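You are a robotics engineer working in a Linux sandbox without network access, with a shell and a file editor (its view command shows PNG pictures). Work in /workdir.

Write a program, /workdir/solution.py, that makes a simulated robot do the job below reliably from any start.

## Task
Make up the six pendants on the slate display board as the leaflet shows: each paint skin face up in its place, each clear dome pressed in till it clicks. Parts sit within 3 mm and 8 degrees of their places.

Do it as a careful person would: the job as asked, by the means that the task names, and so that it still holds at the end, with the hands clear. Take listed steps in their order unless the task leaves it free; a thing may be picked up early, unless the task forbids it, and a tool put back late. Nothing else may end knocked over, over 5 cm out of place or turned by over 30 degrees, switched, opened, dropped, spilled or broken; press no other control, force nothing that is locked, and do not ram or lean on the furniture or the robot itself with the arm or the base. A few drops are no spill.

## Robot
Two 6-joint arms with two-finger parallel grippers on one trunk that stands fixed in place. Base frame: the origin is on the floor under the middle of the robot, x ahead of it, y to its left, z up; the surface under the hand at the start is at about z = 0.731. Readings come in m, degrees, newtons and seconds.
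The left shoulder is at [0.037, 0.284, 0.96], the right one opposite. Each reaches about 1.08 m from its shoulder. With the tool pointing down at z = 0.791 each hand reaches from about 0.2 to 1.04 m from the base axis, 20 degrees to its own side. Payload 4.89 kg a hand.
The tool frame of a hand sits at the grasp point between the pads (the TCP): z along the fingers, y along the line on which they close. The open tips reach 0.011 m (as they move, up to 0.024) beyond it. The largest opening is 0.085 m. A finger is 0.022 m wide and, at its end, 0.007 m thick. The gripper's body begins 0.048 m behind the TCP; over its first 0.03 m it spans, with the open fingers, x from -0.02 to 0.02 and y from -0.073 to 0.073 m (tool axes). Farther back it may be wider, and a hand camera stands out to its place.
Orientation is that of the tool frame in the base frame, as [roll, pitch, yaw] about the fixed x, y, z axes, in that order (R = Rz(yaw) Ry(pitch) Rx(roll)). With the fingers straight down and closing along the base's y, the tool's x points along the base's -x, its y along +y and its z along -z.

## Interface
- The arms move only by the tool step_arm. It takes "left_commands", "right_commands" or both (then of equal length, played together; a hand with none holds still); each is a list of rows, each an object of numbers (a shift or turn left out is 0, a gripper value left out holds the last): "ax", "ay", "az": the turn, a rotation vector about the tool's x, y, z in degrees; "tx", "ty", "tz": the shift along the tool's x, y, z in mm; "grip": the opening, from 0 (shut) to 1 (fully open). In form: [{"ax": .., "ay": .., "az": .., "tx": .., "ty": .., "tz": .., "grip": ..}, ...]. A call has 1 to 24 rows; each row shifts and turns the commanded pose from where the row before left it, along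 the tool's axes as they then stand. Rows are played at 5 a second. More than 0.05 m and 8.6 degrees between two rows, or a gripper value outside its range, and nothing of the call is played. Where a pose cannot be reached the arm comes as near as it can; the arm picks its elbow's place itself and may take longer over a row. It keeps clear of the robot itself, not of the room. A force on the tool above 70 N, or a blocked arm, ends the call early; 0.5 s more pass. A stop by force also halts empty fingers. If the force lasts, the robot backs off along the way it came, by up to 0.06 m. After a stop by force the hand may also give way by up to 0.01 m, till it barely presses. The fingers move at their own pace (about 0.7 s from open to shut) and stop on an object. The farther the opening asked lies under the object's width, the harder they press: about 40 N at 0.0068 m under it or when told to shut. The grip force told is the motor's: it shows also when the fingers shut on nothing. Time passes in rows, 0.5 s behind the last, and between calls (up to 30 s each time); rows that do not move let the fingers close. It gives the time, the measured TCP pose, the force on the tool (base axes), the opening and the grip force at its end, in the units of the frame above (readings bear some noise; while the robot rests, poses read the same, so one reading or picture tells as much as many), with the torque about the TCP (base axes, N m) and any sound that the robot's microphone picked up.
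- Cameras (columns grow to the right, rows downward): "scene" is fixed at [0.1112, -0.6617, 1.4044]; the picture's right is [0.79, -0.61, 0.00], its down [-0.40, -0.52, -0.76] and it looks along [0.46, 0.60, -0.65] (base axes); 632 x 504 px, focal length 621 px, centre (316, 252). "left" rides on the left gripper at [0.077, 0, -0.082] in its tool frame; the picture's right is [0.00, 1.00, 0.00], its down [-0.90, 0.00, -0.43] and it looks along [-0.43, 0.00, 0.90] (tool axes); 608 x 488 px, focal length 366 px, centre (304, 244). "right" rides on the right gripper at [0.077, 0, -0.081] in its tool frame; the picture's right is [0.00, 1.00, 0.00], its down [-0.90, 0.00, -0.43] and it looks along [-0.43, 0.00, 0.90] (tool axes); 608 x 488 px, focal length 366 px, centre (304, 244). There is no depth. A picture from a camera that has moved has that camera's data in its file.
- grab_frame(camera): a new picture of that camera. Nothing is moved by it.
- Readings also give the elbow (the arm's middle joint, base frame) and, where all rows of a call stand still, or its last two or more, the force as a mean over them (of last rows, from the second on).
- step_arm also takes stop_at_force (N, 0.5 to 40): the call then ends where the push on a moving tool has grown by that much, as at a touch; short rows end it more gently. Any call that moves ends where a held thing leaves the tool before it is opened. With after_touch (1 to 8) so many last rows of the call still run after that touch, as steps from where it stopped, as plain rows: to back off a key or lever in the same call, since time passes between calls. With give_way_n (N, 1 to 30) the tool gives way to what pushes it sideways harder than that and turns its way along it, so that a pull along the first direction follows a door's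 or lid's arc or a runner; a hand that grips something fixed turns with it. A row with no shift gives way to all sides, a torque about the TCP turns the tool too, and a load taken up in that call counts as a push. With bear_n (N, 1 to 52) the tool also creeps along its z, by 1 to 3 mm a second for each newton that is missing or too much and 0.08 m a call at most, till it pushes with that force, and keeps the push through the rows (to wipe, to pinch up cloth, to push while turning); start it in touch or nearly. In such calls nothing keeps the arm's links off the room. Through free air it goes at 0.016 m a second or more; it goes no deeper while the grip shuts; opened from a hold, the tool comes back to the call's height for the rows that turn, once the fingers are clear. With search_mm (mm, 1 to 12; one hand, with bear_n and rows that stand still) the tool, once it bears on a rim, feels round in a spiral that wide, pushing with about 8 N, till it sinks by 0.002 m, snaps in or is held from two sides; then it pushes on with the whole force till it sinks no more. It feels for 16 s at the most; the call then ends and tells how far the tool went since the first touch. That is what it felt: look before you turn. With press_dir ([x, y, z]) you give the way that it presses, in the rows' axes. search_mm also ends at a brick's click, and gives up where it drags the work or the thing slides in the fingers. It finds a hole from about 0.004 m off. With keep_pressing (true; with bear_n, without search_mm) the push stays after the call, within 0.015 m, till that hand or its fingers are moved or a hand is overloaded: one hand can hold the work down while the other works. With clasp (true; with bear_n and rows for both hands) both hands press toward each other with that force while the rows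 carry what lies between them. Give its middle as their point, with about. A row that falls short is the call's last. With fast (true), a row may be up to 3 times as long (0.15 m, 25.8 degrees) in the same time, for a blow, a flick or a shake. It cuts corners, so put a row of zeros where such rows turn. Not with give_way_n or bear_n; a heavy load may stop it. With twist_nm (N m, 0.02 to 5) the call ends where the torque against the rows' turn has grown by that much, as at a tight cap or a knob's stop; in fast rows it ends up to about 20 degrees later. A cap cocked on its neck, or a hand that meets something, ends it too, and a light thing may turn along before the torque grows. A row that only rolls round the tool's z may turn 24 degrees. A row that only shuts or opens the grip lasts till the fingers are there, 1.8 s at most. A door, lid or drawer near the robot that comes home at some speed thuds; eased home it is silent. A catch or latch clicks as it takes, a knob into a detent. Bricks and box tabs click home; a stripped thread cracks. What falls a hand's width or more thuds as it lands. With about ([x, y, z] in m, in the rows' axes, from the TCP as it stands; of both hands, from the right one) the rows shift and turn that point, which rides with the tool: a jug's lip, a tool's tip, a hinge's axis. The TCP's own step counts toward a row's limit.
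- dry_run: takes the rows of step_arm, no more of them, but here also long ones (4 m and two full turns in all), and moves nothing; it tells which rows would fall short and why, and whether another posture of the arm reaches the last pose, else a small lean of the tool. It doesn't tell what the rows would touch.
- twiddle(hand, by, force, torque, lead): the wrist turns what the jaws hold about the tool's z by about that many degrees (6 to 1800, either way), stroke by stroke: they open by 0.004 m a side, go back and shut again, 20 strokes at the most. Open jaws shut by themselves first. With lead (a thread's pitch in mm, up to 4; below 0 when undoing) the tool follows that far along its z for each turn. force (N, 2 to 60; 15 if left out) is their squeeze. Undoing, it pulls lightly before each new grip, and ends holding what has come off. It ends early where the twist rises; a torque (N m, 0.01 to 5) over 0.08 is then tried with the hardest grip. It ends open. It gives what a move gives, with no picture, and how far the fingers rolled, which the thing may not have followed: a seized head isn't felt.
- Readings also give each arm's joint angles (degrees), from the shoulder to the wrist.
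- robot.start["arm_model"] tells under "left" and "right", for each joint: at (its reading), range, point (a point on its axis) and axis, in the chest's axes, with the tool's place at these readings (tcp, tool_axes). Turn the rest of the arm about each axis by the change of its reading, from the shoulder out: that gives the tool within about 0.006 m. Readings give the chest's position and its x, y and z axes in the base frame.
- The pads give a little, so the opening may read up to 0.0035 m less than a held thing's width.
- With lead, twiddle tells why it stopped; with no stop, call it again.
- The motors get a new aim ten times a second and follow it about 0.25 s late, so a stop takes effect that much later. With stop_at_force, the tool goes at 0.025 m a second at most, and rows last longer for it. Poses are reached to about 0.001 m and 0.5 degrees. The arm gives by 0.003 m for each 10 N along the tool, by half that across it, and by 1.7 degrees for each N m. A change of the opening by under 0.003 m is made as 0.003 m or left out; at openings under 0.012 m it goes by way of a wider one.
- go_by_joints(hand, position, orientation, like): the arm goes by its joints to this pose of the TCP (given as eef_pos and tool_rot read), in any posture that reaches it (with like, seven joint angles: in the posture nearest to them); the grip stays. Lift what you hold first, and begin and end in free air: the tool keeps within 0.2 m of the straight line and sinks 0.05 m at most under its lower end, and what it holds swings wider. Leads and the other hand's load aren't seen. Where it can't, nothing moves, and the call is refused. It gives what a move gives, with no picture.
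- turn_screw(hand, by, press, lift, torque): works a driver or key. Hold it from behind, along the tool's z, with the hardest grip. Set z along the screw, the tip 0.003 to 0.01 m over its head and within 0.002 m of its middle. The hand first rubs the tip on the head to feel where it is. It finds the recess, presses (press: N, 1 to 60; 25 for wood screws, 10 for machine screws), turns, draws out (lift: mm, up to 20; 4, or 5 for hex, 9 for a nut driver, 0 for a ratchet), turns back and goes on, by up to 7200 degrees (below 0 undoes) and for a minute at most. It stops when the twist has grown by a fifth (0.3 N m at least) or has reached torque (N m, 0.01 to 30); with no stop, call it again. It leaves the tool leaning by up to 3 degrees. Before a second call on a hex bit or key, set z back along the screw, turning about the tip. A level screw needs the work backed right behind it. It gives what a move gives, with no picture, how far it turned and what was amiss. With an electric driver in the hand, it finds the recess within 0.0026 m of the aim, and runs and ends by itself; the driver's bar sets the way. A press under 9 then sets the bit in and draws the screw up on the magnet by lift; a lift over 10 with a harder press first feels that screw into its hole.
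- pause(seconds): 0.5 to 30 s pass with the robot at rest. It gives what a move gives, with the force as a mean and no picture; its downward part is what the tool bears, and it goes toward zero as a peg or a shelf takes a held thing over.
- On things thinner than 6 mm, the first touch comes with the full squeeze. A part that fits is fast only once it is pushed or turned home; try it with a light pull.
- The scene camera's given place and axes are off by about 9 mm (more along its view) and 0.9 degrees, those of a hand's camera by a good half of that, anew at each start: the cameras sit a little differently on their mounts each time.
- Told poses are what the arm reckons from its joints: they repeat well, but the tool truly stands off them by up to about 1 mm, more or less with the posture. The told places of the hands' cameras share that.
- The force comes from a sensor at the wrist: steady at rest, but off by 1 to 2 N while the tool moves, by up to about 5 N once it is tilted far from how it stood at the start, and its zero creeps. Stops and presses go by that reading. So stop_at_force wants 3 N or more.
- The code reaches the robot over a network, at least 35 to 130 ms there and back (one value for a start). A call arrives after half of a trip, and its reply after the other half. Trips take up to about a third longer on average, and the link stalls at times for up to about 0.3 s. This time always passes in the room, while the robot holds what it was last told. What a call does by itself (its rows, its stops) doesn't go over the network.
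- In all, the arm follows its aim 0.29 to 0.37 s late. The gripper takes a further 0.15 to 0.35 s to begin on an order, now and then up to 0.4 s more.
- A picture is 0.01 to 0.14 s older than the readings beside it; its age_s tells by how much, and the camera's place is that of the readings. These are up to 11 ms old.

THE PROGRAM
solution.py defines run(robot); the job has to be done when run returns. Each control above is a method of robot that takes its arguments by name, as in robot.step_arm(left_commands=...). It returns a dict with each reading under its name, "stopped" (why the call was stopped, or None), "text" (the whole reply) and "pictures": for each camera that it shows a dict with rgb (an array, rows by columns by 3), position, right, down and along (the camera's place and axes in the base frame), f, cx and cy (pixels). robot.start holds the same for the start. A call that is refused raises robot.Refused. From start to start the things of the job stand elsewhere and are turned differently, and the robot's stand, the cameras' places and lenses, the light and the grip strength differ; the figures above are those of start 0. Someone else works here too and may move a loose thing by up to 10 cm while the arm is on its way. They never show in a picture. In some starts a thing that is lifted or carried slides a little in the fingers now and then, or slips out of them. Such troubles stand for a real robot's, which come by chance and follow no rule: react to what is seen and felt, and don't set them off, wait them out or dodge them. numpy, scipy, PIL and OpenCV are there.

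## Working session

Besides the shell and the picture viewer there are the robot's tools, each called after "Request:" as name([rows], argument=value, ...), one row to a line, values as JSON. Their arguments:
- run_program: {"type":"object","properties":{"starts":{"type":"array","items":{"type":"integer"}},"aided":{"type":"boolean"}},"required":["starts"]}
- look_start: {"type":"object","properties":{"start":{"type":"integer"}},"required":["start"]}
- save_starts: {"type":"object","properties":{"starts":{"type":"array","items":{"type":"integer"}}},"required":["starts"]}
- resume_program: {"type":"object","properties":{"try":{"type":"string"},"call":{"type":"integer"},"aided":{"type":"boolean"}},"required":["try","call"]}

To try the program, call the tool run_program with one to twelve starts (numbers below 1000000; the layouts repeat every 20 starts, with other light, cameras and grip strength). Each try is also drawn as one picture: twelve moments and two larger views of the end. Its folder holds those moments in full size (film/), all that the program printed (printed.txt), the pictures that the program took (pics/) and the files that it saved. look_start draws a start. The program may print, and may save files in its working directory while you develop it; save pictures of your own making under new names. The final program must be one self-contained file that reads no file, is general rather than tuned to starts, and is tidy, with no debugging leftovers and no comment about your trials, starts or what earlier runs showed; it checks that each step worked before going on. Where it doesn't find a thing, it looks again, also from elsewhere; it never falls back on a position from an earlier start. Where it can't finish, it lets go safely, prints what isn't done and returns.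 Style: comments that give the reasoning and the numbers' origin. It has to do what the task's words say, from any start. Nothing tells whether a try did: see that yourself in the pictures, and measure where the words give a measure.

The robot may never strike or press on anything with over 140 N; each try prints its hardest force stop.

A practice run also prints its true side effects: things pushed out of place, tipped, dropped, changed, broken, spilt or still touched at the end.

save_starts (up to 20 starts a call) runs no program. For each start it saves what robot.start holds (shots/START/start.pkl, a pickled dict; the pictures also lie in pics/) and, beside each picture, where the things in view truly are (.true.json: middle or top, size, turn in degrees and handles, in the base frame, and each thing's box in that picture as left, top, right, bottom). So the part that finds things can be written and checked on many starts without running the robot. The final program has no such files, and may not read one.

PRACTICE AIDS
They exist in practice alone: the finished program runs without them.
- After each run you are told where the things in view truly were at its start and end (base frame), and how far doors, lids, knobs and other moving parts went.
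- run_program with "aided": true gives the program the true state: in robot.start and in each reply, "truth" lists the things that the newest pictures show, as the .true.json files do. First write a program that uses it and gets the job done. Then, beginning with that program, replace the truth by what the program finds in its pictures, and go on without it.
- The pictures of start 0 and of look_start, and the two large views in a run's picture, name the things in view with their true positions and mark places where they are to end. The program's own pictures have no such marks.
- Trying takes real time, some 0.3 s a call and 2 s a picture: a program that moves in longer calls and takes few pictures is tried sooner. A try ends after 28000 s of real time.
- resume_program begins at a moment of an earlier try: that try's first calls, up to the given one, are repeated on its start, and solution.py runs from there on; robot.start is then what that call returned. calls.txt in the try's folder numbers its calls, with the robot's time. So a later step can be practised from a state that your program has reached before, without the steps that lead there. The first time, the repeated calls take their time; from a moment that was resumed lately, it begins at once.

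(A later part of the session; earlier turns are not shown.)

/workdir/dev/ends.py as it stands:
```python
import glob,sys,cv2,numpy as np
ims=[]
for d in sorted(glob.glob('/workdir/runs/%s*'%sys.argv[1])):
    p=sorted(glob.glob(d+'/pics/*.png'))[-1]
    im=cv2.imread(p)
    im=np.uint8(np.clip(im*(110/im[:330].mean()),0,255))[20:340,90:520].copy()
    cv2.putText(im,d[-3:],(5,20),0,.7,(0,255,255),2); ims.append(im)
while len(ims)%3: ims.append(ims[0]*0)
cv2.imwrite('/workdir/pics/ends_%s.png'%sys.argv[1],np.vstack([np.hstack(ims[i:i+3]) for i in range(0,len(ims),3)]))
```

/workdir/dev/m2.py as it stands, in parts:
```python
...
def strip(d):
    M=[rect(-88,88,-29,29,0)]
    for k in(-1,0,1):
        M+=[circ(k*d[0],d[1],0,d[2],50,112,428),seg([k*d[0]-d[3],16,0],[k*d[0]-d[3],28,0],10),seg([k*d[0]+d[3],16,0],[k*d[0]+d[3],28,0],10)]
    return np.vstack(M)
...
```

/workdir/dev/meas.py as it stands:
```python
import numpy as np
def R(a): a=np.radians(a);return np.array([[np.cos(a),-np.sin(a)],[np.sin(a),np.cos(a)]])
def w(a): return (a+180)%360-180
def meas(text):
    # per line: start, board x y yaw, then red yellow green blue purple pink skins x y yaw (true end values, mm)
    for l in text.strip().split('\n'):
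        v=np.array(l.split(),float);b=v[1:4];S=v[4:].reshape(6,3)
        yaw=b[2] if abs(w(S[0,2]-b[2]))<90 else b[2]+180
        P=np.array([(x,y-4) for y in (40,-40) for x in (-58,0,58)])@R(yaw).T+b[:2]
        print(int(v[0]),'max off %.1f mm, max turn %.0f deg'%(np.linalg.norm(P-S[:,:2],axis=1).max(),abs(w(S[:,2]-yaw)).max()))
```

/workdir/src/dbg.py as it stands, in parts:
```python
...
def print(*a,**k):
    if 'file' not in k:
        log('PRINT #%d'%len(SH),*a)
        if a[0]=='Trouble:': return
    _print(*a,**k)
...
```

Request:
run_program(starts=[450,451,452,453,454,455,456,457,458,459])

```text
start 450: the program ran to its end; ended at 1149 s after 645 calls; force stops 0; side effects: none; picture: runs/059_start450/film.png
truly, at the start (base frame, m): slate display board middle [0.529, 0.124, 0.746], turned 5.0 degrees; display strip middle [0.348, 0.097, 0.744], turned 77.0 degrees; display strip middle [0.574, 0.558, 0.744], turned -121.0 degrees; pendant bezel middle [0.293, 0.335, 0.743], turned 128.0 degrees; red paint skin disc middle [0.578, -0.033, 0.758], turned -88.0 degrees; pendant bezel middle [0.445, 0.436, 0.743], turned 95.0 degrees; yellow paint skin disc middle [0.583, -0.157, 0.758], turned -88.0 degrees; pendant bezel middle [0.348, 0.482, 0.743], turned 126.0 degrees; green paint skin disc middle [0.516, -0.036, 0.758], turned -88.0 degrees; pendant bezel middle [0.437, 0.252, 0.743], turned -80.0 degrees; blue paint skin disc middle [0.521, -0.16, 0.758], turned -88.0 degrees; pendant bezel middle [0.388, 0.566, 0.743], turned -61.0 degrees; purple paint skin disc middle [0.518, -0.098, 0.758], turned -88.0 degrees; pendant bezel middle [0.524, 0.272, 0.743], turned 64.0 degrees; pink paint skin disc middle [0.58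, -0.095, 0.758], turned -88.0 degrees; clear dome middle [0.393, -0.274, 0.744], turned 127.0 degrees
truly, at the end (base frame, m): slate display board middle [0.529, 0.124, 0.746], turned 5.0 degrees; display strip middle [0.534, 0.084, 0.757], turned -175.0 degrees; display strip middle [0.526, 0.164, 0.757], turned -175.0 degrees; pendant bezel middle [0.476, 0.078, 0.766], turned -175.0 degrees; red paint skin disc middle [0.592, 0.093, 0.765], turned -176.0 degrees; pendant bezel middle [0.584, 0.168, 0.766], turned -176.0 degrees; yellow paint skin disc middle [0.533, 0.087, 0.765], turned -176.0 degrees; pendant bezel middle [0.526, 0.164, 0.766], turned -175.0 degrees; green paint skin disc middle [0.477, 0.082, 0.765], turned -175.0 degrees; pendant bezel middle [0.534, 0.082, 0.766], turned -174.0 degrees; blue paint skin disc middle [0.584, 0.173, 0.765], turned -173.0 degrees; pendant bezel middle [0.469, 0.158, 0.766], turned -174.0 degrees; purple paint skin disc middle [0.527, 0.169, 0.765], turned -175.0 degrees; pendant bezel middle [0.591, 0.088, 0.766], turned -176.0 degrees; pink paint skin disc middle [0.469, 0.164, 0.765], turned -175.0 degrees; clear dome middle [0.468, 0.163, 0.775], turned 132.0 degrees
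Trouble: the part is not under the fingers
Trouble: the part is no longer where it was seen
All six pendants are made up.

start 451: the program ran to its end; ended at 1371 s after 771 calls; force stops 0; side effects: none; picture: runs/059_start451/film.png
truly, at the start (base frame, m): slate display board middle [0.51, 0.23, 0.737], turned 12.0 degrees; display strip middle [0.319, 0.121, 0.735], turned -102.0 degrees; display strip middle [0.761, 0.462, 0.735], turned -4.0 degrees; pendant bezel middle [0.305, 0.431, 0.733], turned -33.0 degrees; red paint skin disc middle [0.604, -0.051, 0.749], turned -87.0 degrees; pendant bezel middle [0.551, 0.42, 0.733], turned 34.0 degrees; yellow paint skin disc middle [0.611, -0.175, 0.749], turned -87.0 degrees; pendant bezel middle [0.337, 0.305, 0.733], turned 61.0 degrees; green paint skin disc middle [0.543, -0.054, 0.749], turned -87.0 degrees; pendant bezel middle [0.431, 0.468, 0.733], turned 38.0 degrees; blue paint skin disc middle [0.55, -0.178, 0.749], turned -87.0 degrees; pendant bezel middle [0.429, 0.375, 0.733], turned 163.0 degrees; purple paint skin disc middle [0.546, -0.116, 0.749], turned -87.0 degrees; pendant bezel middle [0.346, 0.526, 0.733], turned -146.0 degrees; pink paint skin disc middle [0.608, -0.113, 0.749], turned -87.0 degrees; clear dome middle [0.523, -0.305, 0.735], turned -68.0 degrees
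truly, at the end (base frame, m): slate display board middle [0.51, 0.23, 0.737], turned 12.0 degrees; display strip middle [0.519, 0.191, 0.748], turned -168.0 degrees; display strip middle [0.502, 0.269, 0.748], turned -168.0 degrees; pendant bezel middle [0.502, 0.267, 0.756], turned -169.0 degrees; red paint skin disc middle [0.576, 0.206, 0.756], turned -169.0 degrees; pendant bezel middle [0.576, 0.201, 0.756], turned -169.0 degrees; yellow paint skin disc middle [0.517, 0.195, 0.756], turned -169.0 degrees; pendant bezel middle [0.463, 0.178, 0.756], turned -168.0 degrees; green paint skin disc middle [0.462, 0.184, 0.756], turned -169.0 degrees; pendant bezel middle [0.559, 0.279, 0.756], turned -168.0 degrees; blue paint skin disc middle [0.559, 0.284, 0.756], turned -169.0 degrees; pendant bezel middle [0.518, 0.19, 0.756], turned -169.0 degrees; purple paint skin disc middle [0.502, 0.271, 0.756], turned -170.0 degrees; pendant bezel middle [0.445, 0.256, 0.756], turned -166.0 degrees; pink paint skin disc middle [0.445, 0.26, 0.756], turned -169.0 degrees; clear dome middle [0.558, 0.284, 0.765], turned -123.0 degrees
Trouble: the part has slipped out
Trouble: the part has slipped out
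Trouble: the part has slipped out
Trouble: the part is no longer where it was seen
All six pendants are made up.

start 452: the program ran to its end; ended at 1193 s after 647 calls; force stops 0; side effects: none; picture: runs/059_start452/film.png
truly, at the start (base frame, m): slate display board middle [0.644, 0.12, 0.738], turned -89.0 degrees; display strip middle [0.458, 0.035, 0.736], turned -43.0 degrees; display strip middle [0.567, 0.479, 0.736], turned -175.0 degrees; red paint skin disc middle [0.733, -0.035, 0.75], turned -74.0 degrees; pendant bezel middle [0.38, 0.575, 0.734], turned 92.0 degrees; yellow paint skin disc middle [0.767, -0.155, 0.75], turned -74.0 degrees; pendant bezel middle [0.379, 0.33, 0.734], turned 1.0 degrees; green paint skin disc middle [0.674, -0.052, 0.75], turned -74.0 degrees; pendant bezel middle [0.408, 0.508, 0.734], turned -32.0 degrees; blue paint skin disc middle [0.707, -0.171, 0.75], turned -74.0 degrees; pendant bezel middle [0.633, 0.379, 0.734], turned -19.0 degrees; purple paint skin disc middle [0.69, -0.112, 0.75], turned -74.0 degrees; pendant bezel middle [0.449, 0.264, 0.734], turned 42.0 degrees; pink paint skin disc middle [0.75, -0.095, 0.75], turned -74.0 degrees; clear dome middle [0.677, -0.265, 0.736], turned -142.0 degrees; clear dome middle [0.878, -0.179, 0.736], turned 76.0 degrees
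truly, at the end (base frame, m): slate display board middle [0.644, 0.12, 0.738], turned -89.0 degrees; display strip middle [0.684, 0.121, 0.749], turned -89.0 degrees; display strip middle [0.604, 0.12, 0.749], turned -89.0 degrees; pendant bezel middle [0.604, 0.178, 0.757], turned -90.0 degrees; red paint skin disc middle [0.679, 0.179, 0.757], turned -90.0 degrees; pendant bezel middle [0.607, 0.062, 0.757], turned -91.0 degrees; yellow paint skin disc middle [0.681, 0.121, 0.757], turned -89.0 degrees; pendant bezel middle [0.687, 0.063, 0.757], turned -89.0 degrees; green paint skin disc middle [0.682, 0.064, 0.757], turned -89.0 degrees; pendant bezel middle [0.606, 0.12, 0.757], turned -90.0 degrees; blue paint skin disc middle [0.599, 0.178, 0.757], turned -89.0 degrees; pendant bezel middle [0.684, 0.179, 0.757], turned -90.0 degrees; purple paint skin disc middle [0.601, 0.12, 0.757], turned -91.0 degrees; pendant bezel middle [0.686, 0.121, 0.757], turned -90.0 degrees; pink paint skin disc middle [0.602, 0.063, 0.757], turned -93.0 degrees; clear dome middle [0.602, 0.062, 0.766], turned -139.0 degrees
Trouble: the part is not under the fingers
Trouble: the part is no longer where it was seen
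All six pendants are made up.

start 453: the program ran to its end; ended at 2047 s after 913 calls; force stops 0; side effects: none; picture: runs/059_start453/film.png
truly, at the start (base frame, m): slate display board middle [0.59, 0.206, 0.745], turned 78.0 degrees; display strip middle [0.448, 0.218, 0.743], turned -100.0 degrees; display strip middle [0.769, 0.562, 0.743], turned 77.0 degrees; pendant bezel middle [0.524, 0.658, 0.741], turned -146.0 degrees; red paint skin disc middle [0.665, -0.054, 0.757], turned -100.0 degrees; pendant bezel middle [0.581, 0.363, 0.741], turned -20.0 degrees; yellow paint skin disc middle [0.642, -0.176, 0.757], turned -100.0 degrees; pendant bezel middle [0.449, 0.404, 0.741], turned -167.0 degrees; green paint skin disc middle [0.604, -0.043, 0.757], turned -100.0 degrees; pendant bezel middle [0.671, 0.615, 0.741], turned 133.0 degrees; blue paint skin disc middle [0.581, -0.165, 0.757], turned -100.0 degrees; pendant bezel middle [0.761, 0.346, 0.741], turned -142.0 degrees; purple paint skin disc middle [0.592, -0.104, 0.757], turned -100.0 degrees; pendant bezel middle [0.493, 0.514, 0.741], turned -103.0 degrees; pink paint skin disc middle [0.653, -0.115, 0.757], turned -100.0 degrees; clear dome middle [0.324, 0.06, 0.743], turned -128.0 degrees
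truly, at the end (base frame, m): slate display board middle [0.59, 0.206, 0.745], turned 78.0 degrees; display strip middle [0.63, 0.197, 0.756], turned -102.0 degrees; display strip middle [0.551, 0.214, 0.756], turned -102.0 degrees; pendant bezel middle [0.54, 0.157, 0.764], turned -102.0 degrees; red paint skin disc middle [0.637, 0.255, 0.764], turned -103.0 degrees; pendant bezel middle [0.62, 0.14, 0.764], turned -102.0 degrees; yellow paint skin disc middle [0.626, 0.197, 0.764], turned -102.0 degrees; pendant bezel middle [0.631, 0.197, 0.764], turned -101.0 degrees; green paint skin disc middle [0.615, 0.142, 0.764], turned -104.0 degrees; pendant bezel middle [0.553, 0.213, 0.764], turned -102.0 degrees; blue paint skin disc middle [0.56, 0.27, 0.764], turned -102.0 degrees; pendant bezel middle [0.642, 0.254, 0.764], turned -100.0 degrees; purple paint skin disc middle [0.547, 0.215, 0.764], turned -102.0 degrees; pendant bezel middle [0.564, 0.27, 0.764], turned -100.0 degrees; pink paint skin disc middle [0.534, 0.158, 0.764], turned -102.0 degrees; clear dome middle [0.548, 0.214, 0.773], turned -169.0 degrees
Trouble: the part is not under the fingers
Trouble: the part has slipped out
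Trouble: the part has slipped out
Trouble: the part has slipped out
All six pendants are made up.

start 454: the program ran to its end; ended at 1455 s after 792 calls; force stops 0; side effects: none; picture: runs/059_start454/film.png
truly, at the start (base frame, m): slate display board middle [0.747, 0.19, 0.748], turned -108.0 degrees; display strip middle [0.582, 0.257, 0.746], turned -96.0 degrees; display strip middle [1.018, 0.445, 0.746], turned 158.0 degrees; pendant bezel middle [0.858, 0.595, 0.745], turned -126.0 degrees; red paint skin disc middle [0.809, -0.009, 0.76], turned -110.0 degrees; pendant bezel middle [0.854, 0.522, 0.745], turned 61.0 degrees; yellow paint skin disc middle [0.766, -0.125, 0.76], turned -110.0 degrees; pendant bezel middle [0.754, 0.385, 0.745], turned -113.0 degrees; green paint skin disc middle [0.751, 0.013, 0.76], turned -110.0 degrees; pendant bezel middle [0.912, 0.371, 0.745], turned -151.0 degrees; blue paint skin disc middle [0.708, -0.104, 0.76], turned -110.0 degrees; pendant bezel middle [0.664, 0.399, 0.745], turned -160.0 degrees; purple paint skin disc middle [0.729, -0.045, 0.76], turned -110.0 degrees; pendant bezel middle [0.748, 0.515, 0.745], turned 99.0 degrees; pink paint skin disc middle [0.787, -0.067, 0.76], turned -110.0 degrees; clear dome middle [0.56, 0.017, 0.753], turned 61.0 degrees
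truly, at the end (base frame, m): slate display board middle [0.747, 0.19, 0.748], turned -108.0 degrees; display strip middle [0.786, 0.177, 0.759], turned -108.0 degrees; display strip middle [0.71, 0.203, 0.759], turned -108.0 degrees; pendant bezel middle [0.693, 0.148, 0.768], turned -109.0 degrees; red paint skin disc middle [0.799, 0.232, 0.767], turned -108.0 degrees; pendant bezel middle [0.711, 0.202, 0.768], turned -109.0 degrees; yellow paint skin disc middle [0.782, 0.177, 0.767], turned -109.0 degrees; pendant bezel middle [0.805, 0.231, 0.768], turned -107.0 degrees; green paint skin disc middle [0.764, 0.122, 0.767], turned -110.0 degrees; pendant bezel middle [0.787, 0.176, 0.768], turned -109.0 degrees; blue paint skin disc middle [0.725, 0.258, 0.767], turned -108.0 degrees; pendant bezel middle [0.769, 0.121, 0.768], turned -109.0 degrees; purple paint skin disc middle [0.706, 0.203, 0.767], turned -109.0 degrees; pendant bezel middle [0.73, 0.257, 0.768], turned -108.0 degrees; pink paint skin disc middle [0.688, 0.15, 0.767], turned -109.0 degrees; clear dome middle [0.782, 0.178, 0.777], turned 74.0 degrees
Trouble: the part does not sit in its seat
All six pendants are made up.

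start 455: the program ran to its end; ended at 1309 s after 692 calls; force stops 0; side effects: none; picture: runs/059_start455/film.png
truly, at the start (base frame, m): slate display board middle [0.788, 0.165, 0.735], turned -95.0 degrees; display strip middle [0.629, 0.139, 0.733], turned -81.0 degrees; display strip middle [0.911, 0.408, 0.733], turned -104.0 degrees; pendant bezel middle [0.602, 0.281, 0.732], turned -110.0 degrees; red paint skin disc middle [0.857, -0.048, 0.747], turned -65.0 degrees; pendant bezel middle [0.716, 0.473, 0.732], turned 93.0 degrees; yellow paint skin disc middle [0.911, -0.16, 0.747], turned -65.0 degrees; pendant bezel middle [0.698, 0.556, 0.732], turned 51.0 degrees; green paint skin disc middle [0.801, -0.074, 0.747], turned -65.0 degrees; pendant bezel middle [0.792, 0.539, 0.732], turned -174.0 degrees; blue paint skin disc middle [0.855, -0.186, 0.747], turned -65.0 degrees; pendant bezel middle [0.689, 0.37, 0.732], turned -148.0 degrees; purple paint skin disc middle [0.828, -0.13, 0.747], turned -65.0 degrees; pendant bezel middle [0.792, 0.349, 0.732], turned 20.0 degrees; pink paint skin disc middle [0.884, -0.104, 0.747], turned -65.0 degrees; clear dome middle [0.546, -0.254, 0.734], turned -105.0 degrees
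truly, at the end (base frame, m): slate display board middle [0.788, 0.165, 0.735], turned -95.0 degrees; display strip middle [0.828, 0.161, 0.746], turned -95.0 degrees; display strip middle [0.748, 0.168, 0.746], turned -95.0 degrees; pendant bezel middle [0.824, 0.103, 0.755], turned -95.0 degrees; red paint skin disc middle [0.829, 0.217, 0.754], turned -94.0 degrees; pendant bezel middle [0.754, 0.225, 0.755], turned -95.0 degrees; yellow paint skin disc middle [0.825, 0.161, 0.754], turned -95.0 degrees; pendant bezel middle [0.745, 0.109, 0.755], turned -95.0 degrees; green paint skin disc middle [0.819, 0.103, 0.754], turned -96.0 degrees; pendant bezel middle [0.75, 0.167, 0.755], turned -95.0 degrees; blue paint skin disc middle [0.749, 0.225, 0.754], turned -95.0 degrees; pendant bezel middle [0.829, 0.161, 0.755], turned -95.0 degrees; purple paint skin disc middle [0.745, 0.168, 0.754], turned -95.0 degrees; pendant bezel middle [0.834, 0.218, 0.755], turned -95.0 degrees; pink paint skin disc middle [0.74, 0.11, 0.754], turned -95.0 degrees; clear dome middle [0.74, 0.11, 0.764], turned -111.0 degrees
Trouble: the part has slipped out
Trouble: the part has slipped out
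All six pendants are made up.

start 456: the program ran to its end; ended at 1129 s after 639 calls; force stops 0; side effects: none; picture: runs/059_start456/film.png
truly, at the start (base frame, m): slate display board middle [0.75, 0.182, 0.742], turned -107.0 degrees; display strip middle [0.605, 0.36, 0.74], turned 53.0 degrees; display strip middle [0.977, 0.483, 0.74], turned 7.0 degrees; pendant bezel middle [0.64, 0.573, 0.739], turned -10.0 degrees; red paint skin disc middle [0.806, -0.036, 0.754], turned -106.0 degrees; pendant bezel middle [0.765, 0.468, 0.739], turned 26.0 degrees; yellow paint skin disc middle [0.772, -0.155, 0.754], turned -106.0 degrees; pendant bezel middle [0.789, 0.55, 0.739], turned -29.0 degrees; green paint skin disc middle [0.746, -0.019, 0.754], turned -106.0 degrees; pendant bezel middle [0.662, 0.655, 0.739], turned -53.0 degrees; blue paint skin disc middle [0.712, -0.139, 0.754], turned -106.0 degrees; pendant bezel middle [0.63, 0.503, 0.739], turned 175.0 degrees; purple paint skin disc middle [0.729, -0.079, 0.754], turned -106.0 degrees; pendant bezel middle [0.838, 0.334, 0.739], turned 152.0 degrees; pink paint skin disc middle [0.789, -0.096, 0.754], turned -106.0 degrees; clear dome middle [0.611, 0.217, 0.741], turned -26.0 degrees
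truly, at the end (base frame, m): slate display board middle [0.75, 0.182, 0.742], turned -107.0 degrees; display strip middle [0.789, 0.17, 0.753], turned -107.0 degrees; display strip middle [0.713, 0.194, 0.753], turned -107.0 degrees; pendant bezel middle [0.714, 0.194, 0.762], turned -106.0 degrees; red paint skin disc middle [0.803, 0.226, 0.761], turned -108.0 degrees; pendant bezel middle [0.79, 0.17, 0.762], turned -108.0 degrees; yellow paint skin disc middle [0.785, 0.172, 0.761], turned -107.0 degrees; pendant bezel middle [0.731, 0.25, 0.762], turned -111.0 degrees; green paint skin disc middle [0.768, 0.117, 0.761], turned -108.0 degrees; pendant bezel middle [0.697, 0.138, 0.762], turned -106.0 degrees; blue paint skin disc middle [0.727, 0.252, 0.761], turned -111.0 degrees; pendant bezel middle [0.774, 0.115, 0.762], turned -109.0 degrees; purple paint skin disc middle [0.71, 0.194, 0.761], turned -111.0 degrees; pendant bezel middle [0.808, 0.225, 0.762], turned -106.0 degrees; pink paint skin disc middle [0.693, 0.139, 0.761], turned -107.0 degrees; clear dome middle [0.803, 0.227, 0.771], turned -12.0 degrees
Trouble: the part has slipped out
All six pendants are made up.

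start 457: the program ran to its end; ended at 1132 s after 636 calls; force stops 0; side effects: none; picture: runs/059_start457/film.png
truly, at the start (base frame, m): slate display board middle [0.534, 0.226, 0.741], turned -87.0 degrees; display strip middle [0.364, 0.238, 0.739], turned -87.0 degrees; display strip middle [0.721, 0.539, 0.739], turned -150.0 degrees; pendant bezel middle [0.519, 0.615, 0.738], turned -131.0 degrees; red paint skin disc middle [0.619, -0.013, 0.753], turned -87.0 degrees; yellow paint skin disc middle [0.626, -0.137, 0.753], turned -87.0 degrees; green paint skin disc middle [0.557, -0.017, 0.753], turned -87.0 degrees; pendant bezel middle [0.501, 0.452, 0.738], turned -61.0 degrees; blue paint skin disc middle [0.564, -0.141, 0.753], turned -87.0 degrees; pendant bezel middle [0.411, 0.404, 0.738], turned -90.0 degrees; purple paint skin disc middle [0.561, -0.079, 0.753], turned -87.0 degrees; pendant bezel middle [0.601, 0.412, 0.738], turned -91.0 degrees; pink paint skin disc middle [0.623, -0.075, 0.753], turned -87.0 degrees; clear dome middle [0.377, -0.029, 0.746], turned 97.0 degrees; clear dome middle [0.443, -0.204, 0.74], turned 67.0 degrees; clear dome middle [0.385, 0.108, 0.74], turned 96.0 degrees
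truly, at the end (base frame, m): slate display board middle [0.534, 0.226, 0.741], turned -87.0 degrees; display strip middle [0.575, 0.228, 0.752], turned -87.0 degrees; display strip middle [0.495, 0.223, 0.752], turned -87.0 degrees; pendant bezel middle [0.5, 0.165, 0.761], turned -86.0 degrees; red paint skin disc middle [0.568, 0.286, 0.76], turned -86.0 degrees; pendant bezel middle [0.497, 0.222, 0.761], turned -86.0 degrees; yellow paint skin disc middle [0.572, 0.228, 0.76], turned -87.0 degrees; pendant bezel middle [0.493, 0.28, 0.761], turned -87.0 degrees; green paint skin disc middle [0.575, 0.17, 0.76], turned -87.0 degrees; pendant bezel middle [0.576, 0.229, 0.761], turned -87.0 degrees; blue paint skin disc middle [0.487, 0.28, 0.76], turned -88.0 degrees; pendant bezel middle [0.58, 0.17, 0.761], turned -87.0 degrees; purple paint skin disc middle [0.491, 0.221, 0.76], turned -85.0 degrees; pendant bezel middle [0.573, 0.286, 0.761], turned -87.0 degrees; pink paint skin disc middle [0.496, 0.164, 0.76], turned -87.0 degrees; clear dome middle [0.492, 0.222, 0.77], turned 99.0 degrees
All six pendants are made up.

start 458: the program ran to its end; ended at 1356 s after 697 calls; force stops 0; side effects: none; picture: runs/059_start458/film.png
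truly, at the start (base frame, m): slate display board middle [0.73, 0.24, 0.75], turned 134.0 degrees; display strip middle [0.556, 0.194, 0.748], turned -60.0 degrees; display strip middle [0.6, 0.644, 0.748], turned 42.0 degrees; pendant bezel middle [0.501, 0.472, 0.747], turned 130.0 degrees; red paint skin disc middle [0.864, 0.116, 0.762], turned -49.0 degrees; pendant bezel middle [0.448, 0.32, 0.747], turned 16.0 degrees; yellow paint skin disc middle [0.946, 0.022, 0.762], turned -49.0 degrees; pendant bezel middle [0.678, 0.426, 0.747], turned 72.0 degrees; green paint skin disc middle [0.817, 0.075, 0.762], turned -49.0 degrees; pendant bezel middle [0.401, 0.465, 0.747], turned -77.0 degrees; blue paint skin disc middle [0.899, -0.018, 0.762], turned -49.0 degrees; pendant bezel middle [0.538, 0.391, 0.747], turned 133.0 degrees; purple paint skin disc middle [0.858, 0.028, 0.762], turned -49.0 degrees; pendant bezel middle [0.319, 0.492, 0.747], turned -57.0 degrees; pink paint skin disc middle [0.905, 0.069, 0.762], turned -49.0 degrees; clear dome middle [0.685, -0.158, 0.749], turned 66.0 degrees
truly, at the end (base frame, m): slate display board middle [0.73, 0.24, 0.75], turned 134.0 degrees; display strip middle [0.76, 0.268, 0.761], turned -46.0 degrees; display strip middle [0.702, 0.212, 0.761], turned -47.0 degrees; pendant bezel middle [0.663, 0.255, 0.77], turned -46.0 degrees; red paint skin disc middle [0.717, 0.306, 0.769], turned -45.0 degrees; pendant bezel middle [0.801, 0.226, 0.77], turned -46.0 degrees; yellow paint skin disc middle [0.757, 0.264, 0.769], turned -46.0 degrees; pendant bezel middle [0.721, 0.311, 0.77], turned -46.0 degrees; green paint skin disc middle [0.796, 0.223, 0.769], turned -46.0 degrees; pendant bezel middle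 [0.703, 0.213, 0.77], turned -46.0 degrees; blue paint skin disc middle [0.66, 0.251, 0.769], turned -46.0 degrees; pendant bezel middle [0.761, 0.268, 0.77], turned -45.0 degrees; purple paint skin disc middle [0.699, 0.209, 0.769], turned -46.0 degrees; pendant bezel middle [0.742, 0.17, 0.77], turned -44.0 degrees; pink paint skin disc middle [0.738, 0.166, 0.769], turned -44.0 degrees; clear dome middle [0.659, 0.251, 0.779], turned 80.0 degrees
Trouble: the part is not under the fingers
Trouble: the part has slipped out
Trouble: the part is no longer where it was seen
All six pendants are made up.

start 459: the program ran to its end; ended at 1264 s after 709 calls; force stops 0; side effects: none; picture: runs/059_start459/film.png
truly, at the start (base frame, m): slate display board middle [0.515, 0.029, 0.744], turned -88.0 degrees; display strip middle [0.326, 0.025, 0.742], turned -100.0 degrees; display strip middle [0.585, 0.39, 0.742], turned 76.0 degrees; pendant bezel middle [0.453, 0.438, 0.741], turned 97.0 degrees; red paint skin disc middle [0.541, -0.147, 0.756], turned -89.0 degrees; pendant bezel middle [0.341, 0.272, 0.741], turned -27.0 degrees; yellow paint skin disc middle [0.544, -0.271, 0.756], turned -89.0 degrees; pendant bezel middle [0.448, 0.197, 0.741], turned 72.0 degrees; green paint skin disc middle [0.479, -0.149, 0.756], turned -89.0 degrees; blue paint skin disc middle [0.482, -0.273, 0.756], turned -89.0 degrees; pendant bezel middle [0.376, 0.361, 0.741], turned -137.0 degrees; purple paint skin disc middle [0.481, -0.211, 0.756], turned -89.0 degrees; pendant bezel middle [0.525, 0.226, 0.741], turned -150.0 degrees; pink paint skin disc middle [0.543, -0.209, 0.756], turned -89.0 degrees; clear dome middle [0.625, -0.293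, 0.742], turned -60.0 degrees; clear dome middle [0.233, -0.004, 0.742], turned 12.0 degrees
truly, at the end (base frame, m): slate display board middle [0.515, 0.029, 0.744], turned -88.0 degrees; display strip middle [0.556, 0.031, 0.755], turned -88.0 degrees; display strip middle [0.476, 0.028, 0.755], turned -88.0 degrees; pendant bezel middle [0.479, -0.029, 0.764], turned -89.0 degrees; red paint skin disc middle [0.549, 0.089, 0.763], turned -90.0 degrees; pendant bezel middle [0.475, 0.087, 0.764], turned -88.0 degrees; yellow paint skin disc middle [0.551, 0.031, 0.763], turned -89.0 degrees; pendant bezel middle [0.554, 0.089, 0.764], turned -89.0 degrees; green paint skin disc middle [0.553, -0.027, 0.763], turned -88.0 degrees; pendant bezel middle [0.559, -0.027, 0.764], turned -88.0 degrees; blue paint skin disc middle [0.47, 0.087, 0.763], turned -88.0 degrees; pendant bezel middle [0.477, 0.029, 0.764], turned -88.0 degrees; purple paint skin disc middle [0.471, 0.029, 0.763], turned -89.0 degrees; pendant bezel middle [0.557, 0.031, 0.764], turned -88.0 degrees; pink paint skin disc middle [0.474, -0.029, 0.763], turned -88.0 degrees; clear dome middle [0.552, 0.031, 0.773], turned -58.0 degrees
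Trouble: the part is not under the fingers
Trouble: the part is no longer where it was seen
Trouble: the part has slipped out
Trouble: the part has slipped out
Trouble: the part has slipped out
Trouble: the part has slipped out
All six pendants are made up.
```

```bash
cd /workdir; R=$(ls runs | tail -1 | cut -c1-3); echo $R; python dev/ends.py $R; cp pics/ends_$R.png pics/ends_last_ten.png
```

```text
059
```

View /workdir/pics/ends_last_ten.png

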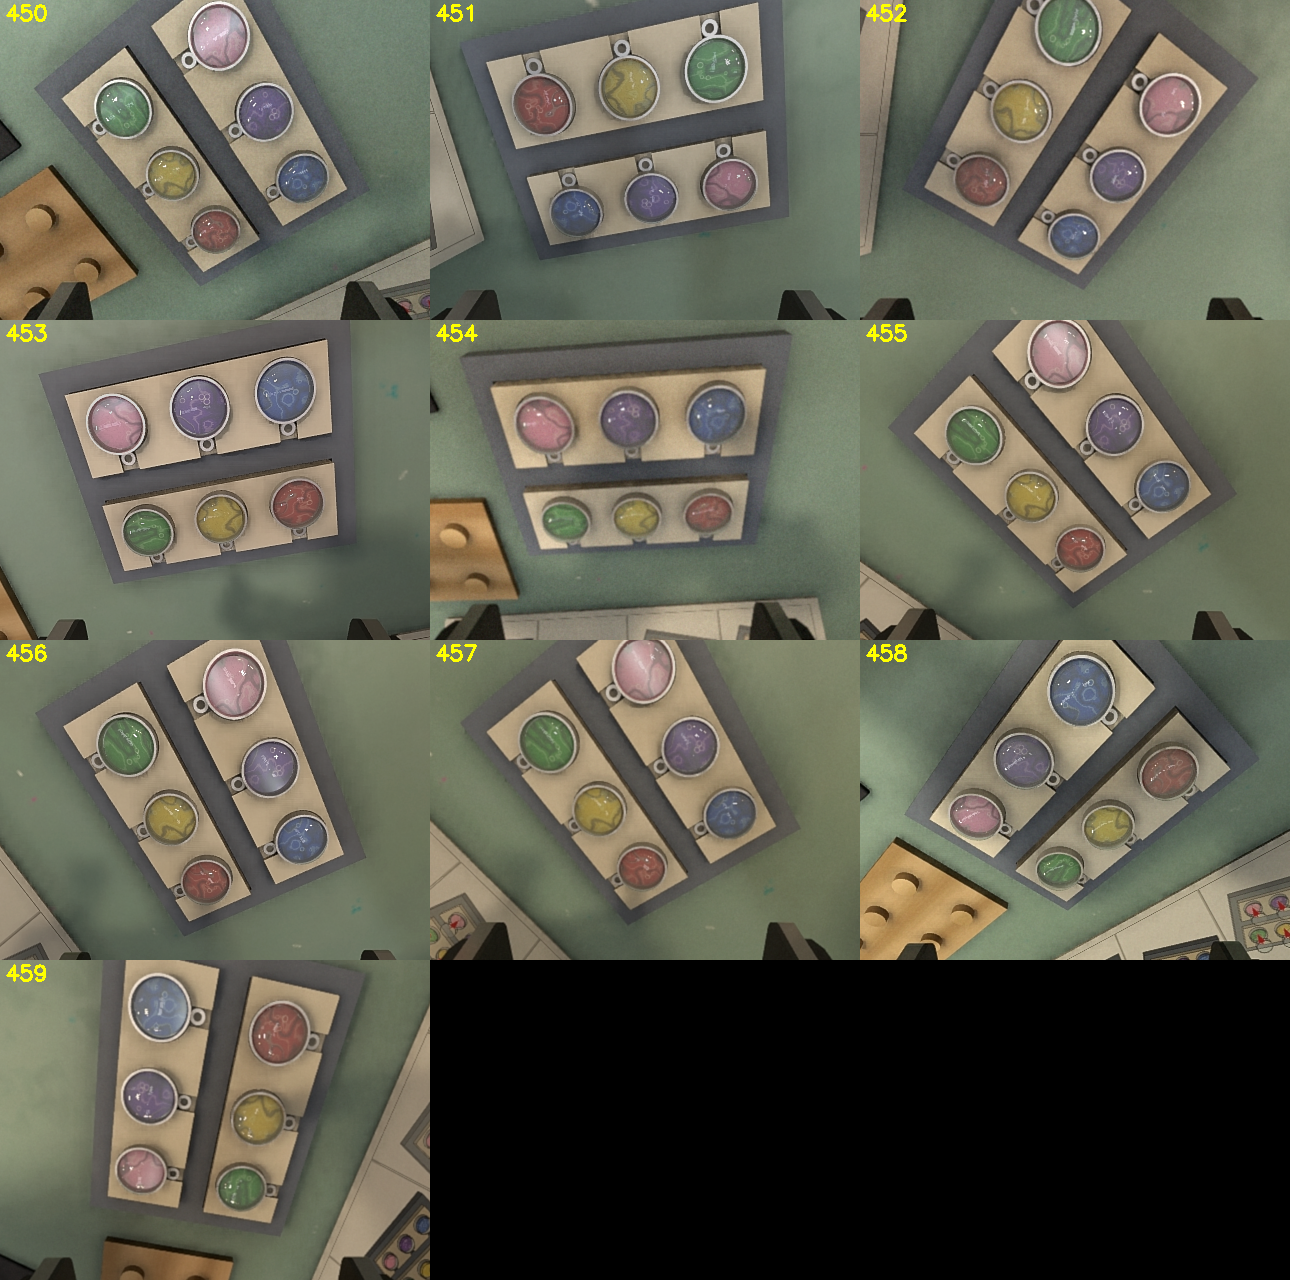

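```bash
cd /workdir/dev; cat > ends_data.py <<'E'
# start, board, upper strip xy, lower strip xy, six skins
D='''
440 557 161 168 567 200 550 122 510 208 -11 566 197 -12 623 185 -12 493 131 -12 549 118 -10 606 106 -13
441 558 230 98 598 235 519 224 588 291 -82 595 234 -81 603 175 -80 507 280 -82 514 223 -79 522 166 -84
442 765 171 103 805 179 727 161 789 234 -76 801 178 -76 814 122 -76 711 216 -76 725 159 -77 737 104 -77
443 607 98 -82 647 103 568 92 636 159 -82 643 101 -82 651 45 -83 556 148 -83 564 91 -83 572 34 -82
444 559 261 13 569 222 551 301 625 238 -166 569 226 -167 512 214 -168 608 317 -168 551 305 -170 494 291 -168
445 602 17 -123 636 -4 569 39 663 47 -123 632 -1 -123 601 -50 -123 596 91 -123 565 43 -122 534 -8 -123
446 701 235 -104 740 225 663 245 753 281 -104 736 225 -107 722 170 -105 673 303 -105 660 246 -105 646 190 -104
447 654 168 -81 694 174 615 162 682 230 -80 691 173 -80 700 115 -81 602 218 -82 611 162 -81 620 106 -82
448 574 138 -89 615 138 535 137 611 196 -89 610 136 -89 611 79 -89 530 194 -89 531 136 -89 532 78 -89
449 621 132 -88 662 133 582 131 657 190 -88 658 132 -88 660 74 -88 576 189 -88 577 132 -91 580 74 -90
450 529 124 5 534 84 526 164 592 93 -176 533 87 -176 477 82 -175 584 173 -173 527 169 -175 469 164 -175
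451 510 230 12 519 191 502 269 576 206 -169 517 195 -169 462 184 -169 559 284 -169 502 271 -170 445 260 -169
452 644 120 -89 684 121 604 120 679 179 -90 681 121 -89 682 64 -89 599 178 -89 601 120 -91 602 63 -93
453 590 206 78 630 197 551 214 637 255 -103 626 197 -102 615 142 -104 560 270 -102 547 215 -102 534 158 -102
454 747 190 -108 786 177 710 203 799 232 -108 782 177 -109 764 122 -110 725 258 -108 706 203 -109 688 150 -109
455 788 165 -95 828 161 748 168 829 217 -94 825 161 -95 819 103 -96 749 225 -95 745 168 -95 740 110 -95
456 750 182 -107 789 170 713 194 803 226 -108 785 172 -107 768 117 -108 727 252 -111 710 194 -111 693 139 -107
457 534 226 -87 575 228 495 223 568 286 -86 572 228 -87 575 170 -87 487 280 -88 491 221 -85 496 164 -87
458 730 240 134 760 268 702 212 717 306 -45 757 264 -46 796 223 -46 660 251 -46 699 209 -46 738 166 -44
459 515 29 -88 556 31 476 28 549 89 -90 551 31 -89 553 -27 -88 470 87 -88 471 29 -89 474 -29 -88
'''
E
python - <<'E'
from meas import *
from ends_data import D
np.set_printoptions(precision=1,suppress=True,linewidth=200)
A=[];B=[];C=[]
for l in D.strip().split('\n'):
    v=np.array(l.split(),float);b=v[1:4];T=v[4:8].reshape(2,2);S=v[8:].reshape(6,3)
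    yaw=b[2] if abs(w(S[0,2]-b[2]))<90 else b[2]+180
    P=np.array([(x,y-4) for y in (40,-40) for x in (-58,0,58)])@R(yaw).T+b[:2]
    t=T-(np.array([(0,40),(0,-40)])@R(yaw).T+b[:2]);e=S[:,:2]-P;es=e-np.repeat(t,3,0)
    A.append(e);B.append(e@R(yaw));C.append(t)
    print(int(v[0]),'yaw %4d'%w(yaw),'strips',t.mean(0),'skins mean',e.mean(0),'|vs board|',np.linalg.norm(e,axis=1),'max vs strip %.1f'%np.linalg.norm(es,axis=1).max(),'turn %d'%abs(w(S[:,2]-yaw)).max())
print('base',np.mean(A,(0,1)),np.std(A,(0,1)),'strip',np.mean(C,(0,1)));print(np.mean(B,0))
E
cat off.py; sed -n 1,400p ../src/p2.py | sed -n 190,301p; ls ../runs/058_start442/pics | tail -4; cat ../runs/058_start442/pics/$(ls ../runs/058_start442/pics | grep json | tail -1)
```

```text
440 yaw  -12 strips [1.5 0. ] skins mean [1.7 0.4] |vs board| [2.3 1.7 2.  2.1 1.1 1.4] max vs strip 1.0 turn 2
441 yaw  -82 strips [ 0.5 -0.5] skins mean [ 0.8 -1.3] |vs board| [2.8 1.7 2.9 1.5 1.  0.7] max vs strip 2.2 turn 3
442 yaw  -77 strips [ 1. -1.] skins mean [ 1.7 -1.3] |vs board| [2.5 1.4 1.1 2.5 3.6 1.9] max vs strip 2.2 turn 1
443 yaw  -82 strips [ 0.5 -0.5] skins mean [ 0.6 -1.1] |vs board| [2.  2.  0.6 1.5 1.  0.7] max vs strip 1.4 turn 1
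444 yaw -167 strips [1.  0.5] skins mean [1.7 0.3] |vs board| [1.7 1.9 1.8 2.4 2.2 1.4] max vs strip 1.7 turn 3
445 yaw -123 strips [0.5 0.5] skins mean [-0.1  1.2] |vs board| [1.2 1.6 1.3 1.6 2.  0.6] max vs strip 1.9 turn 1
446 yaw -104 strips [0.5 0. ] skins mean [ 1.2 -0.1] |vs board| [3.4 1.3 0.1 1.3 1.7 1.8] max vs strip 3.1 turn 3
447 yaw  -81 strips [0.5 0. ] skins mean [ 1. -0.] |vs board| [1.8 1.6 1.9 0.7 1.  2.2] max vs strip 1.9 turn 1
448 yaw  -89 strips [ 1.  -0.5] skins mean [ 0.8 -1.4] |vs board| [2.1 2.6 1.6 1.6 1.6 1.6] max vs strip 2.2 turn 0
449 yaw  -88 strips [1. 0.] skins mean [ 1. -0.] |vs board| [2.4 1.6 1.6 1.1 1.5 1.8] max vs strip 1.5 turn 3
450 yaw -175 strips [1. 0.] skins mean [1.7 0. ] |vs board| [2.1 1.4 2.9 1.1 2.2 2. ] max vs strip 1.7 turn 2
451 yaw -168 strips [0.5 0. ] skins mean [ 1.  -0.6] |vs board| [2.  0.5 1.8 1.8 2.3 1.3] max vs strip 2.1 turn 2
452 yaw  -89 strips [0.  0.5] skins mean [0.7 0.9] |vs board| [0.4 1.1 1.7 0.8 1.3 2. ] max vs strip 1.4 turn 4
453 yaw -102 strips [ 0.5 -0.5] skins mean [ 0.4 -0.7] |vs board| [0.4 1.7 1.9 2.1 0.2 1. ] max vs strip 1.8 turn 2
454 yaw -108 strips [1. 0.] skins mean [ 0.8 -0.9] |vs board| [2.  2.  1.8 2.1 1.  1.7] max vs strip 1.8 turn 2
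455 yaw  -95 strips [ 0.  -0.5] skins mean [ 0.5 -1.3] |vs board| [2.6 1.4 1.1 1.6 1.2 1.4] max vs strip 2.1 turn 1
456 yaw -107 strips [1. 0.] skins mean [1.5 0.2] |vs board| [1.9 0.8 1.1 2.7 2.3 2.1] max vs strip 1.6 turn 4
457 yaw  -87 strips [ 1.  -0.5] skins mean [ 1.5 -1. ] |vs board| [1.1 2.1 2.  1.6 2.9 3.4] max vs strip 2.1 turn 2
458 yaw  -46 strips [1. 0.] skins mean [ 0.7 -0.7] |vs board| [1.6 1.5 0.3 1.9 0.8 1.8] max vs strip 2.1 turn 2
459 yaw  -88 strips [1.  0.5] skins mean [0.3 1.1] |vs board| [0.8 0.7 0.7 1.9 1.5 1.8] max vs strip 1.5 turn 2
base [ 1.  -0.3] [0.9 1.2] strip [ 0.8 -0.1]
[[ 0.6  1. ]
 [ 0.6  0.7]
 [ 0.1  0.5]
 [ 0.1  0.7]
 [-0.   0.6]
 [-0.2  0.6]]
import pickle,sys,time
from sol import *
from mont import mont
np.set_printoptions(precision=2,suppress=True,linewidth=170)
cv2.setNumThreads(1)
import os
GAINS=pickle.load(open('gains.pkl','rb')) if os.path.exists('gains.pkl') else {};CUR=[None]
def cur(r): CUR[0]=r.split('start')[-1].split('/')[-1]
class FA:
    def __init__(s,cal=np.zeros(6),c=False): s.mount_error=pose(cal[:3],cal[3:]);s.calibrated=c;s.gains=np.ones(3)
def mk(s,a):
    a.pose=pose(s['tcp'][0]*1000);a.pose[:3,:3]=s['tcp'][1];a.opening=s['width']*1000
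    a.gains=GAINS[CUR[0]][s['hand']] if CUR[0] in GAINS else s.get('gains',np.ones(3))
    return View(s,a)
def draw(v,items,sc=1,box=None,mask=True,gain=1.3):
    im=np.clip(v.rgb*gain,0,255).astype(np.uint8)
    if mask: im[cv2.morphologyEx(v.clear,cv2.MORPH_GRADIENT,np.ones((2,2),np.uint8))>0]=(0,120,255)
    im=cv2.resize(im,None,fx=sc,fy=sc,interpolation=cv2.INTER_CUBIC)
    for e,w,*lab in items:
        t=Trace(v,e,w)
        if not t.usable: continue
        uv=v.project(apply(w,t.points))
        for u,k in zip(uv,t.weights): cv2.circle(im,tuple(np.round((u+.5)*sc-.5).astype(int)),1 if sc>1 else 0,(255,0,0) if k<.4 else (255,255,0),-1)
        if lab: cv2.putText(im,lab[0],tuple((uv.mean(0)*sc+[-20,-18]).astype(int)),0,.4,(255,80,255),1)
    if box:
        c=(v.project(apply(items[0][1],[[0,0,5]]))[0]*sc).astype(int);im=np.pad(im,((box,box),(box,box),(0,0)))[max(0,c[1]):c[1]+2*box,max(0,c[0]):c[0]+2*box]
    return im
def load(run):
    cur(run)
    S=[]
    with open('/workdir/runs/%s/shots.pkl'%run,'rb') as f:
        while True:
            try: S.append(pickle.load(f))
            except Exception: return S
SHAPES={s.name:s for s in (BOARD,STRIP,BEZEL,SKIN,DOME,REST,MAT)}
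def state(s):
    v=mk(s,FA(s['cal'],s['calibrated']));t=Table();t.z=s['z'];t.frame,t.low,t.high,t.leaflets=s['frame'];t.surveyed=True
    for n,w,c,se in s['things']:
        th=Thing(SHAPES[n],w,c);th.seated=se;t.things.append(th)
    return v,t
KEY={'strip':'display strip','bezel':'bezel','skin':'skin disc','dome':'dome','board':'display board'}
def trues(s,name):
    o=[]
    for t in s['truth'] or []:
        if 'centre' in t and KEY[name] in t['name']:
            c=np.array(t['centre'])*1000.
            if name=='bezel': c=c-apply(flat(0,0,0,t['yaw']),(0,4.8,0))
            o.append(dict(t,c=c,pose=flat(c[0],c[1],t['foot_top_z'][0]*1000,t['yaw'])))
    return o
def runs(*pre):
    import glob
    return [d.split('/')[-1] for p in pre for d in sorted(glob.glob('/workdir/runs/%s*'%p))]
class FR:
    Refused=ValueError
    def __init__(s,n): s.start=pickle.load(open('/workdir/shots/%d/start.pkl'%(n%20),'rb'))
def job(run,i,S=None):
    cur(run);S=S or load(run);j=Job(FR(int(run.split('start')[1])));v,t=state(S[i]);keep=t.frame,t.low,t.high
    for s in S[:i]:
        if s['why'].endswith('survey') or 'survey/sweep' in s['why']:
            cal=[x['cal'] for x in S if x['hand']==s['hand']][-1];t.chart(mk(s,FA(cal,True)))
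    t.frame,t.low,t.high=keep;j.table=j.arm.table=j.arm.other.table=t;j.board.part=t.all(BOARD)[0]
    for a in (j.arm,j.arm.other):
        B=a.bays();a.bay=a.pose=a.aim=[b for b,r in zip(B,a.room(B)) if r>10][0]
    for seat in j.seats:
        if seat.parent.part:
            for th in t.all(seat.shape):
                if th.seated and apart(th.pose,seat.pose)<8: seat.part=th
    return j
def cases(name,*pre):
    import glob
    for p in pre or ('',):
        for f in sorted(glob.glob('sets/%s*'%p)):
            for c in pickle.load(open(f,'rb')):
                if c[2]==name: cur(c[0]);yield c
def locs(*pre):
    import glob
    for p in pre or ('',):
        for f in sorted(glob.glob('locs/%s*'%p)):
            for r,i,n,x,y,yaw,col,sp,S in pickle.load(open(f,'rb')):
                cur(r);V=[state(s)[0] for s in S];tb=state(S[-1])[1];q=min(tb.all(SHAPES[n]),key=lambda t:norm(t.middle[:2]-(x,y)));q.spread=sp
                T=[t for s in S for t in trues(s,n) if norm(t['c'][:2]-(x,y))<sp*1.6 and not(t['tilt']<2 and t['c'][2]>tb.z+25)]
                yield r,i,V,tb,q,list({tuple(np.round(t['c'])):t for t in T}.values())
def pngview(run,n,a,opening=85):
    import glob,json
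    f=glob.glob('/workdir/runs/%s/pics/%03d_[lr]*.png'%(run,n))[0];d=json.load(open(f[:-3]+'json'));d['rgb']=cv2.imread(f)[...,::-1].copy()
    told=pose(np.array(d['position'])*1000);told[:3,:3]=np.transpose([d[k] for k in('right','down','along')])
    m=pose((77,0,-81.5));m[:3,:3]=np.transpose([[0,1,0],[-.903,0,-.43],[-.43,0,.903]])
    a.pose=told@inv(m);a.opening=opening
    return View(d,a)
        return scale * np.sum((pixels - self.targets) * self.normals, axis=1)


def improve(residuals, values):
    """One Gauss-Newton step."""
    now = residuals(values)
    slopes = np.transpose([(residuals(values + step) - now) / 0.01
                           for step in 0.01 * np.eye(len(values))])
    return values - np.linalg.lstsq(slopes, now, rcond=None)[0]


# How far a fit may stray from its guess: shifts and turns in the thing's own axes.
LYING = np.array([20, 20, 0.2, 0.3, 0.3, 20])
LEVEL = np.array([20, 20, 15, 0.5, 0.5, 20])
FREE = np.array([20, 20, 15, 15, 15, 20])
SCORE = operator.itemgetter(1)  # of what fit returns
CHANCE = 0.42  # the score that grain and clutter can reach; a thing in plain view has 0.7 or more


def fit(views, edges, guess, leeway, slide=4):
    """The pose near a guess at which the edges lie on those of the views, and a
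    score from 0 to 1: the share of them that the views bear out."""
    def placed(values):
        return guess @ pose(values[:3], (*values[3:5], 0)) @ flat(0, 0, 0, values[5])

    def sized(values):
        return placed(values) @ np.diag([1 + values[6] / 100] * 3 + [1])

    # Light and blur make things seem up to half a percent larger or smaller than they are.
    found, leeway = np.zeros(7), np.r_[leeway, 0.4]
    plan = facing_edges(edges, np.eye(4), OVERHEAD)
    if np.allclose(np.sum(plan[:, :2] * plan[:, 3:5], axis=1), 0):
        leeway[5] = 0.01  # rings show no turn
    for window in (2, 1.5, 1.2, 1, 0.7, 0.7):
        traces = [Trace(view, edges, sized(found), window, slide) for view in views]
        traces, slide = [trace for trace in traces if trace.usable], 0
        if not traces:
            return guess, 0.0
        found = improve(lambda values: np.concatenate(
            [trace.misfit(sized(values)) for trace in traces] + [values / leeway]), found)
    return placed(found), np.prod([trace.score for trace in traces]) ** (1 / len(traces))


def edge_map(view, grid, cell):
    """The edges of a view, redrawn on a level grid of points. Their directions are given
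    as doubled angles, so that it doesn't matter which side is the brighter."""
    pixels, height = view.project(grid), view.eye[2] - grid[0, 0, 2]
    # Beyond some 55 degrees from the vertical, things are too distorted to be matched.
    clear = sample(view.clear, pixels) * (norm(grid - view.eye, axis=2) < 1.75 * height)
    clear = cv2.erode(clear, np.ones((3, 3), np.uint8))
    blur = max(0.3, 0.5 * cell * view.focus / height)
    logs = sample(cv2.GaussianBlur(view.logs, (0, 0), blur), pixels)
    dx, dy = cv2.Scharr(logs, -1, 0, 1), cv2.Scharr(logs, -1, 1, 0)
    energy = np.sum(dx * dx + dy * dy, axis=2)
    floor = 3 * np.percentile(energy[clear > 0], 40) + 1e-6 if clear.any() else 1
    doubled = np.dstack([np.sum(dx * dx - dy * dy, axis=2), np.sum(2 * dx * dy, axis=2)])
    return np.float32(doubled * (clear / (energy + floor))[..., None])


def edge_pattern(view, edges, where, pivot, half, cell):
    """How edges at a pose would show in an edge map through the pivot, half cells round it."""
    edges, sight = facing_edges(edges, where, view.eye), view.eye - apply(where, pivot)
    flatten = where[:3, :3].T @ np.r_[np.eye(2), [-sight[:2] / sight[2]]]
    cells = np.round((edges[:, :3] - pivot) @ flatten / cell).astype(int)
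    cells = np.clip(cells, -half, half) + half
    tx, ty = unit(edges[:, 3:6] @ flatten).T
    pattern = np.zeros((2 * half + 1, 2 * half + 1, 2), np.float32)
    np.add.at(pattern, tuple(cells.T), np.c_[ty * ty - tx * tx, -2 * tx * ty] / max(1, len(edges)))
    return pattern


def search(views, edges, place, spread, heights, turns, cell):
    """Poses, the best first, at which edges agree with all views: within spread of a
    place, at any of these heights and turned in any of these ways."""
    points = facing_edges(edges, np.eye(4), OVERHEAD)[:, :3]
    pivot = np.array([0, 0, points[:, 2].mean()])
    half, reach = int(1.1 * norm(points - pivot, axis=1).max() / cell) + 2, int(spread / cell)
    steps = cell * np.arange(-reach - half, reach + half + 1)
    grid = np.dstack(np.broadcast_arrays(place[0] + steps[:, None], place[1] + steps, pivot[2]))
    turns = [turn @ pose(-pivot) for turn in turns]
    middle = pose((*place[:2], np.mean(heights) + pivot[2]))
    patterns = [np.dstack([edge_pattern(view, edges, middle @ turn, pivot, half, cell)
                           for view in views]) for turn in turns]
    best, which = [], []
    for z in heights:
        seen = np.dstack([edge_map(view, grid + (0, 0, z), cell) for view in views]) / len(views)
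        scores = np.array([cv2.matchTemplate(seen, pattern, cv2.TM_CCORR) for pattern in patterns])
        best.append(scores.max(axis=0))
        which.append(scores.argmax(axis=0))
    best = np.array(best)
    peaks = np.argwhere((best > 0.22) & (best == ndimage.maximum_filter(best, (5, 9, 9))))
    return [pose(grid[i + half, j + half] + (0, 0, heights[k])) @ turns[which[k][i, j]]
            for k, i, j in peaks[np.argsort(-best[tuple(peaks.T)])]]


def variants(view, edges, guess, spread, rises, cell):
    """A rough, level pose of a large thing, which may have settled on parallel edges,
    and the best others near it."""
    turns = [flat(0, 0, 0, yaw_of(guess) + yaw) for yaw in (-1.5, 0, 1.5)]
    heights = guess[2, 3] + np.array(rises)
    return [guess] + search([view], edges, guess[:3, 3], spread, heights, turns, cell)[:3]


def loop_score(views, where):
    """How well the better view shows a bezel's loop; its wall may hide it from the other."""
    return max(Trace(view, LOOP, where, 0.8, 1).score for view in views)


def turned_to_loop(views, where):
    """A bezel's pose, turned about its axis to where the views show the loop, and how well."""
    turns = (where @ flat(0, 0, 0, yaw) for yaw in range(0, 360, 3))
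    return max(((turned, loop_score(views, turned)) for turned in turns), key=SCORE)
758_right.json
758_right.png
760_right.json
760_right.png
{"position": [0.7895, 0.0391, 0.9966], "right": [-0.9852, -0.1716, 0.0047], "down": [-0.1278, 0.7514, 0.6474], "along": [-0.1146, 0.6372, -0.7622], "f": 366.3, "cx": 304.0, "cy": 244.0, "age_s": 0.051}
```

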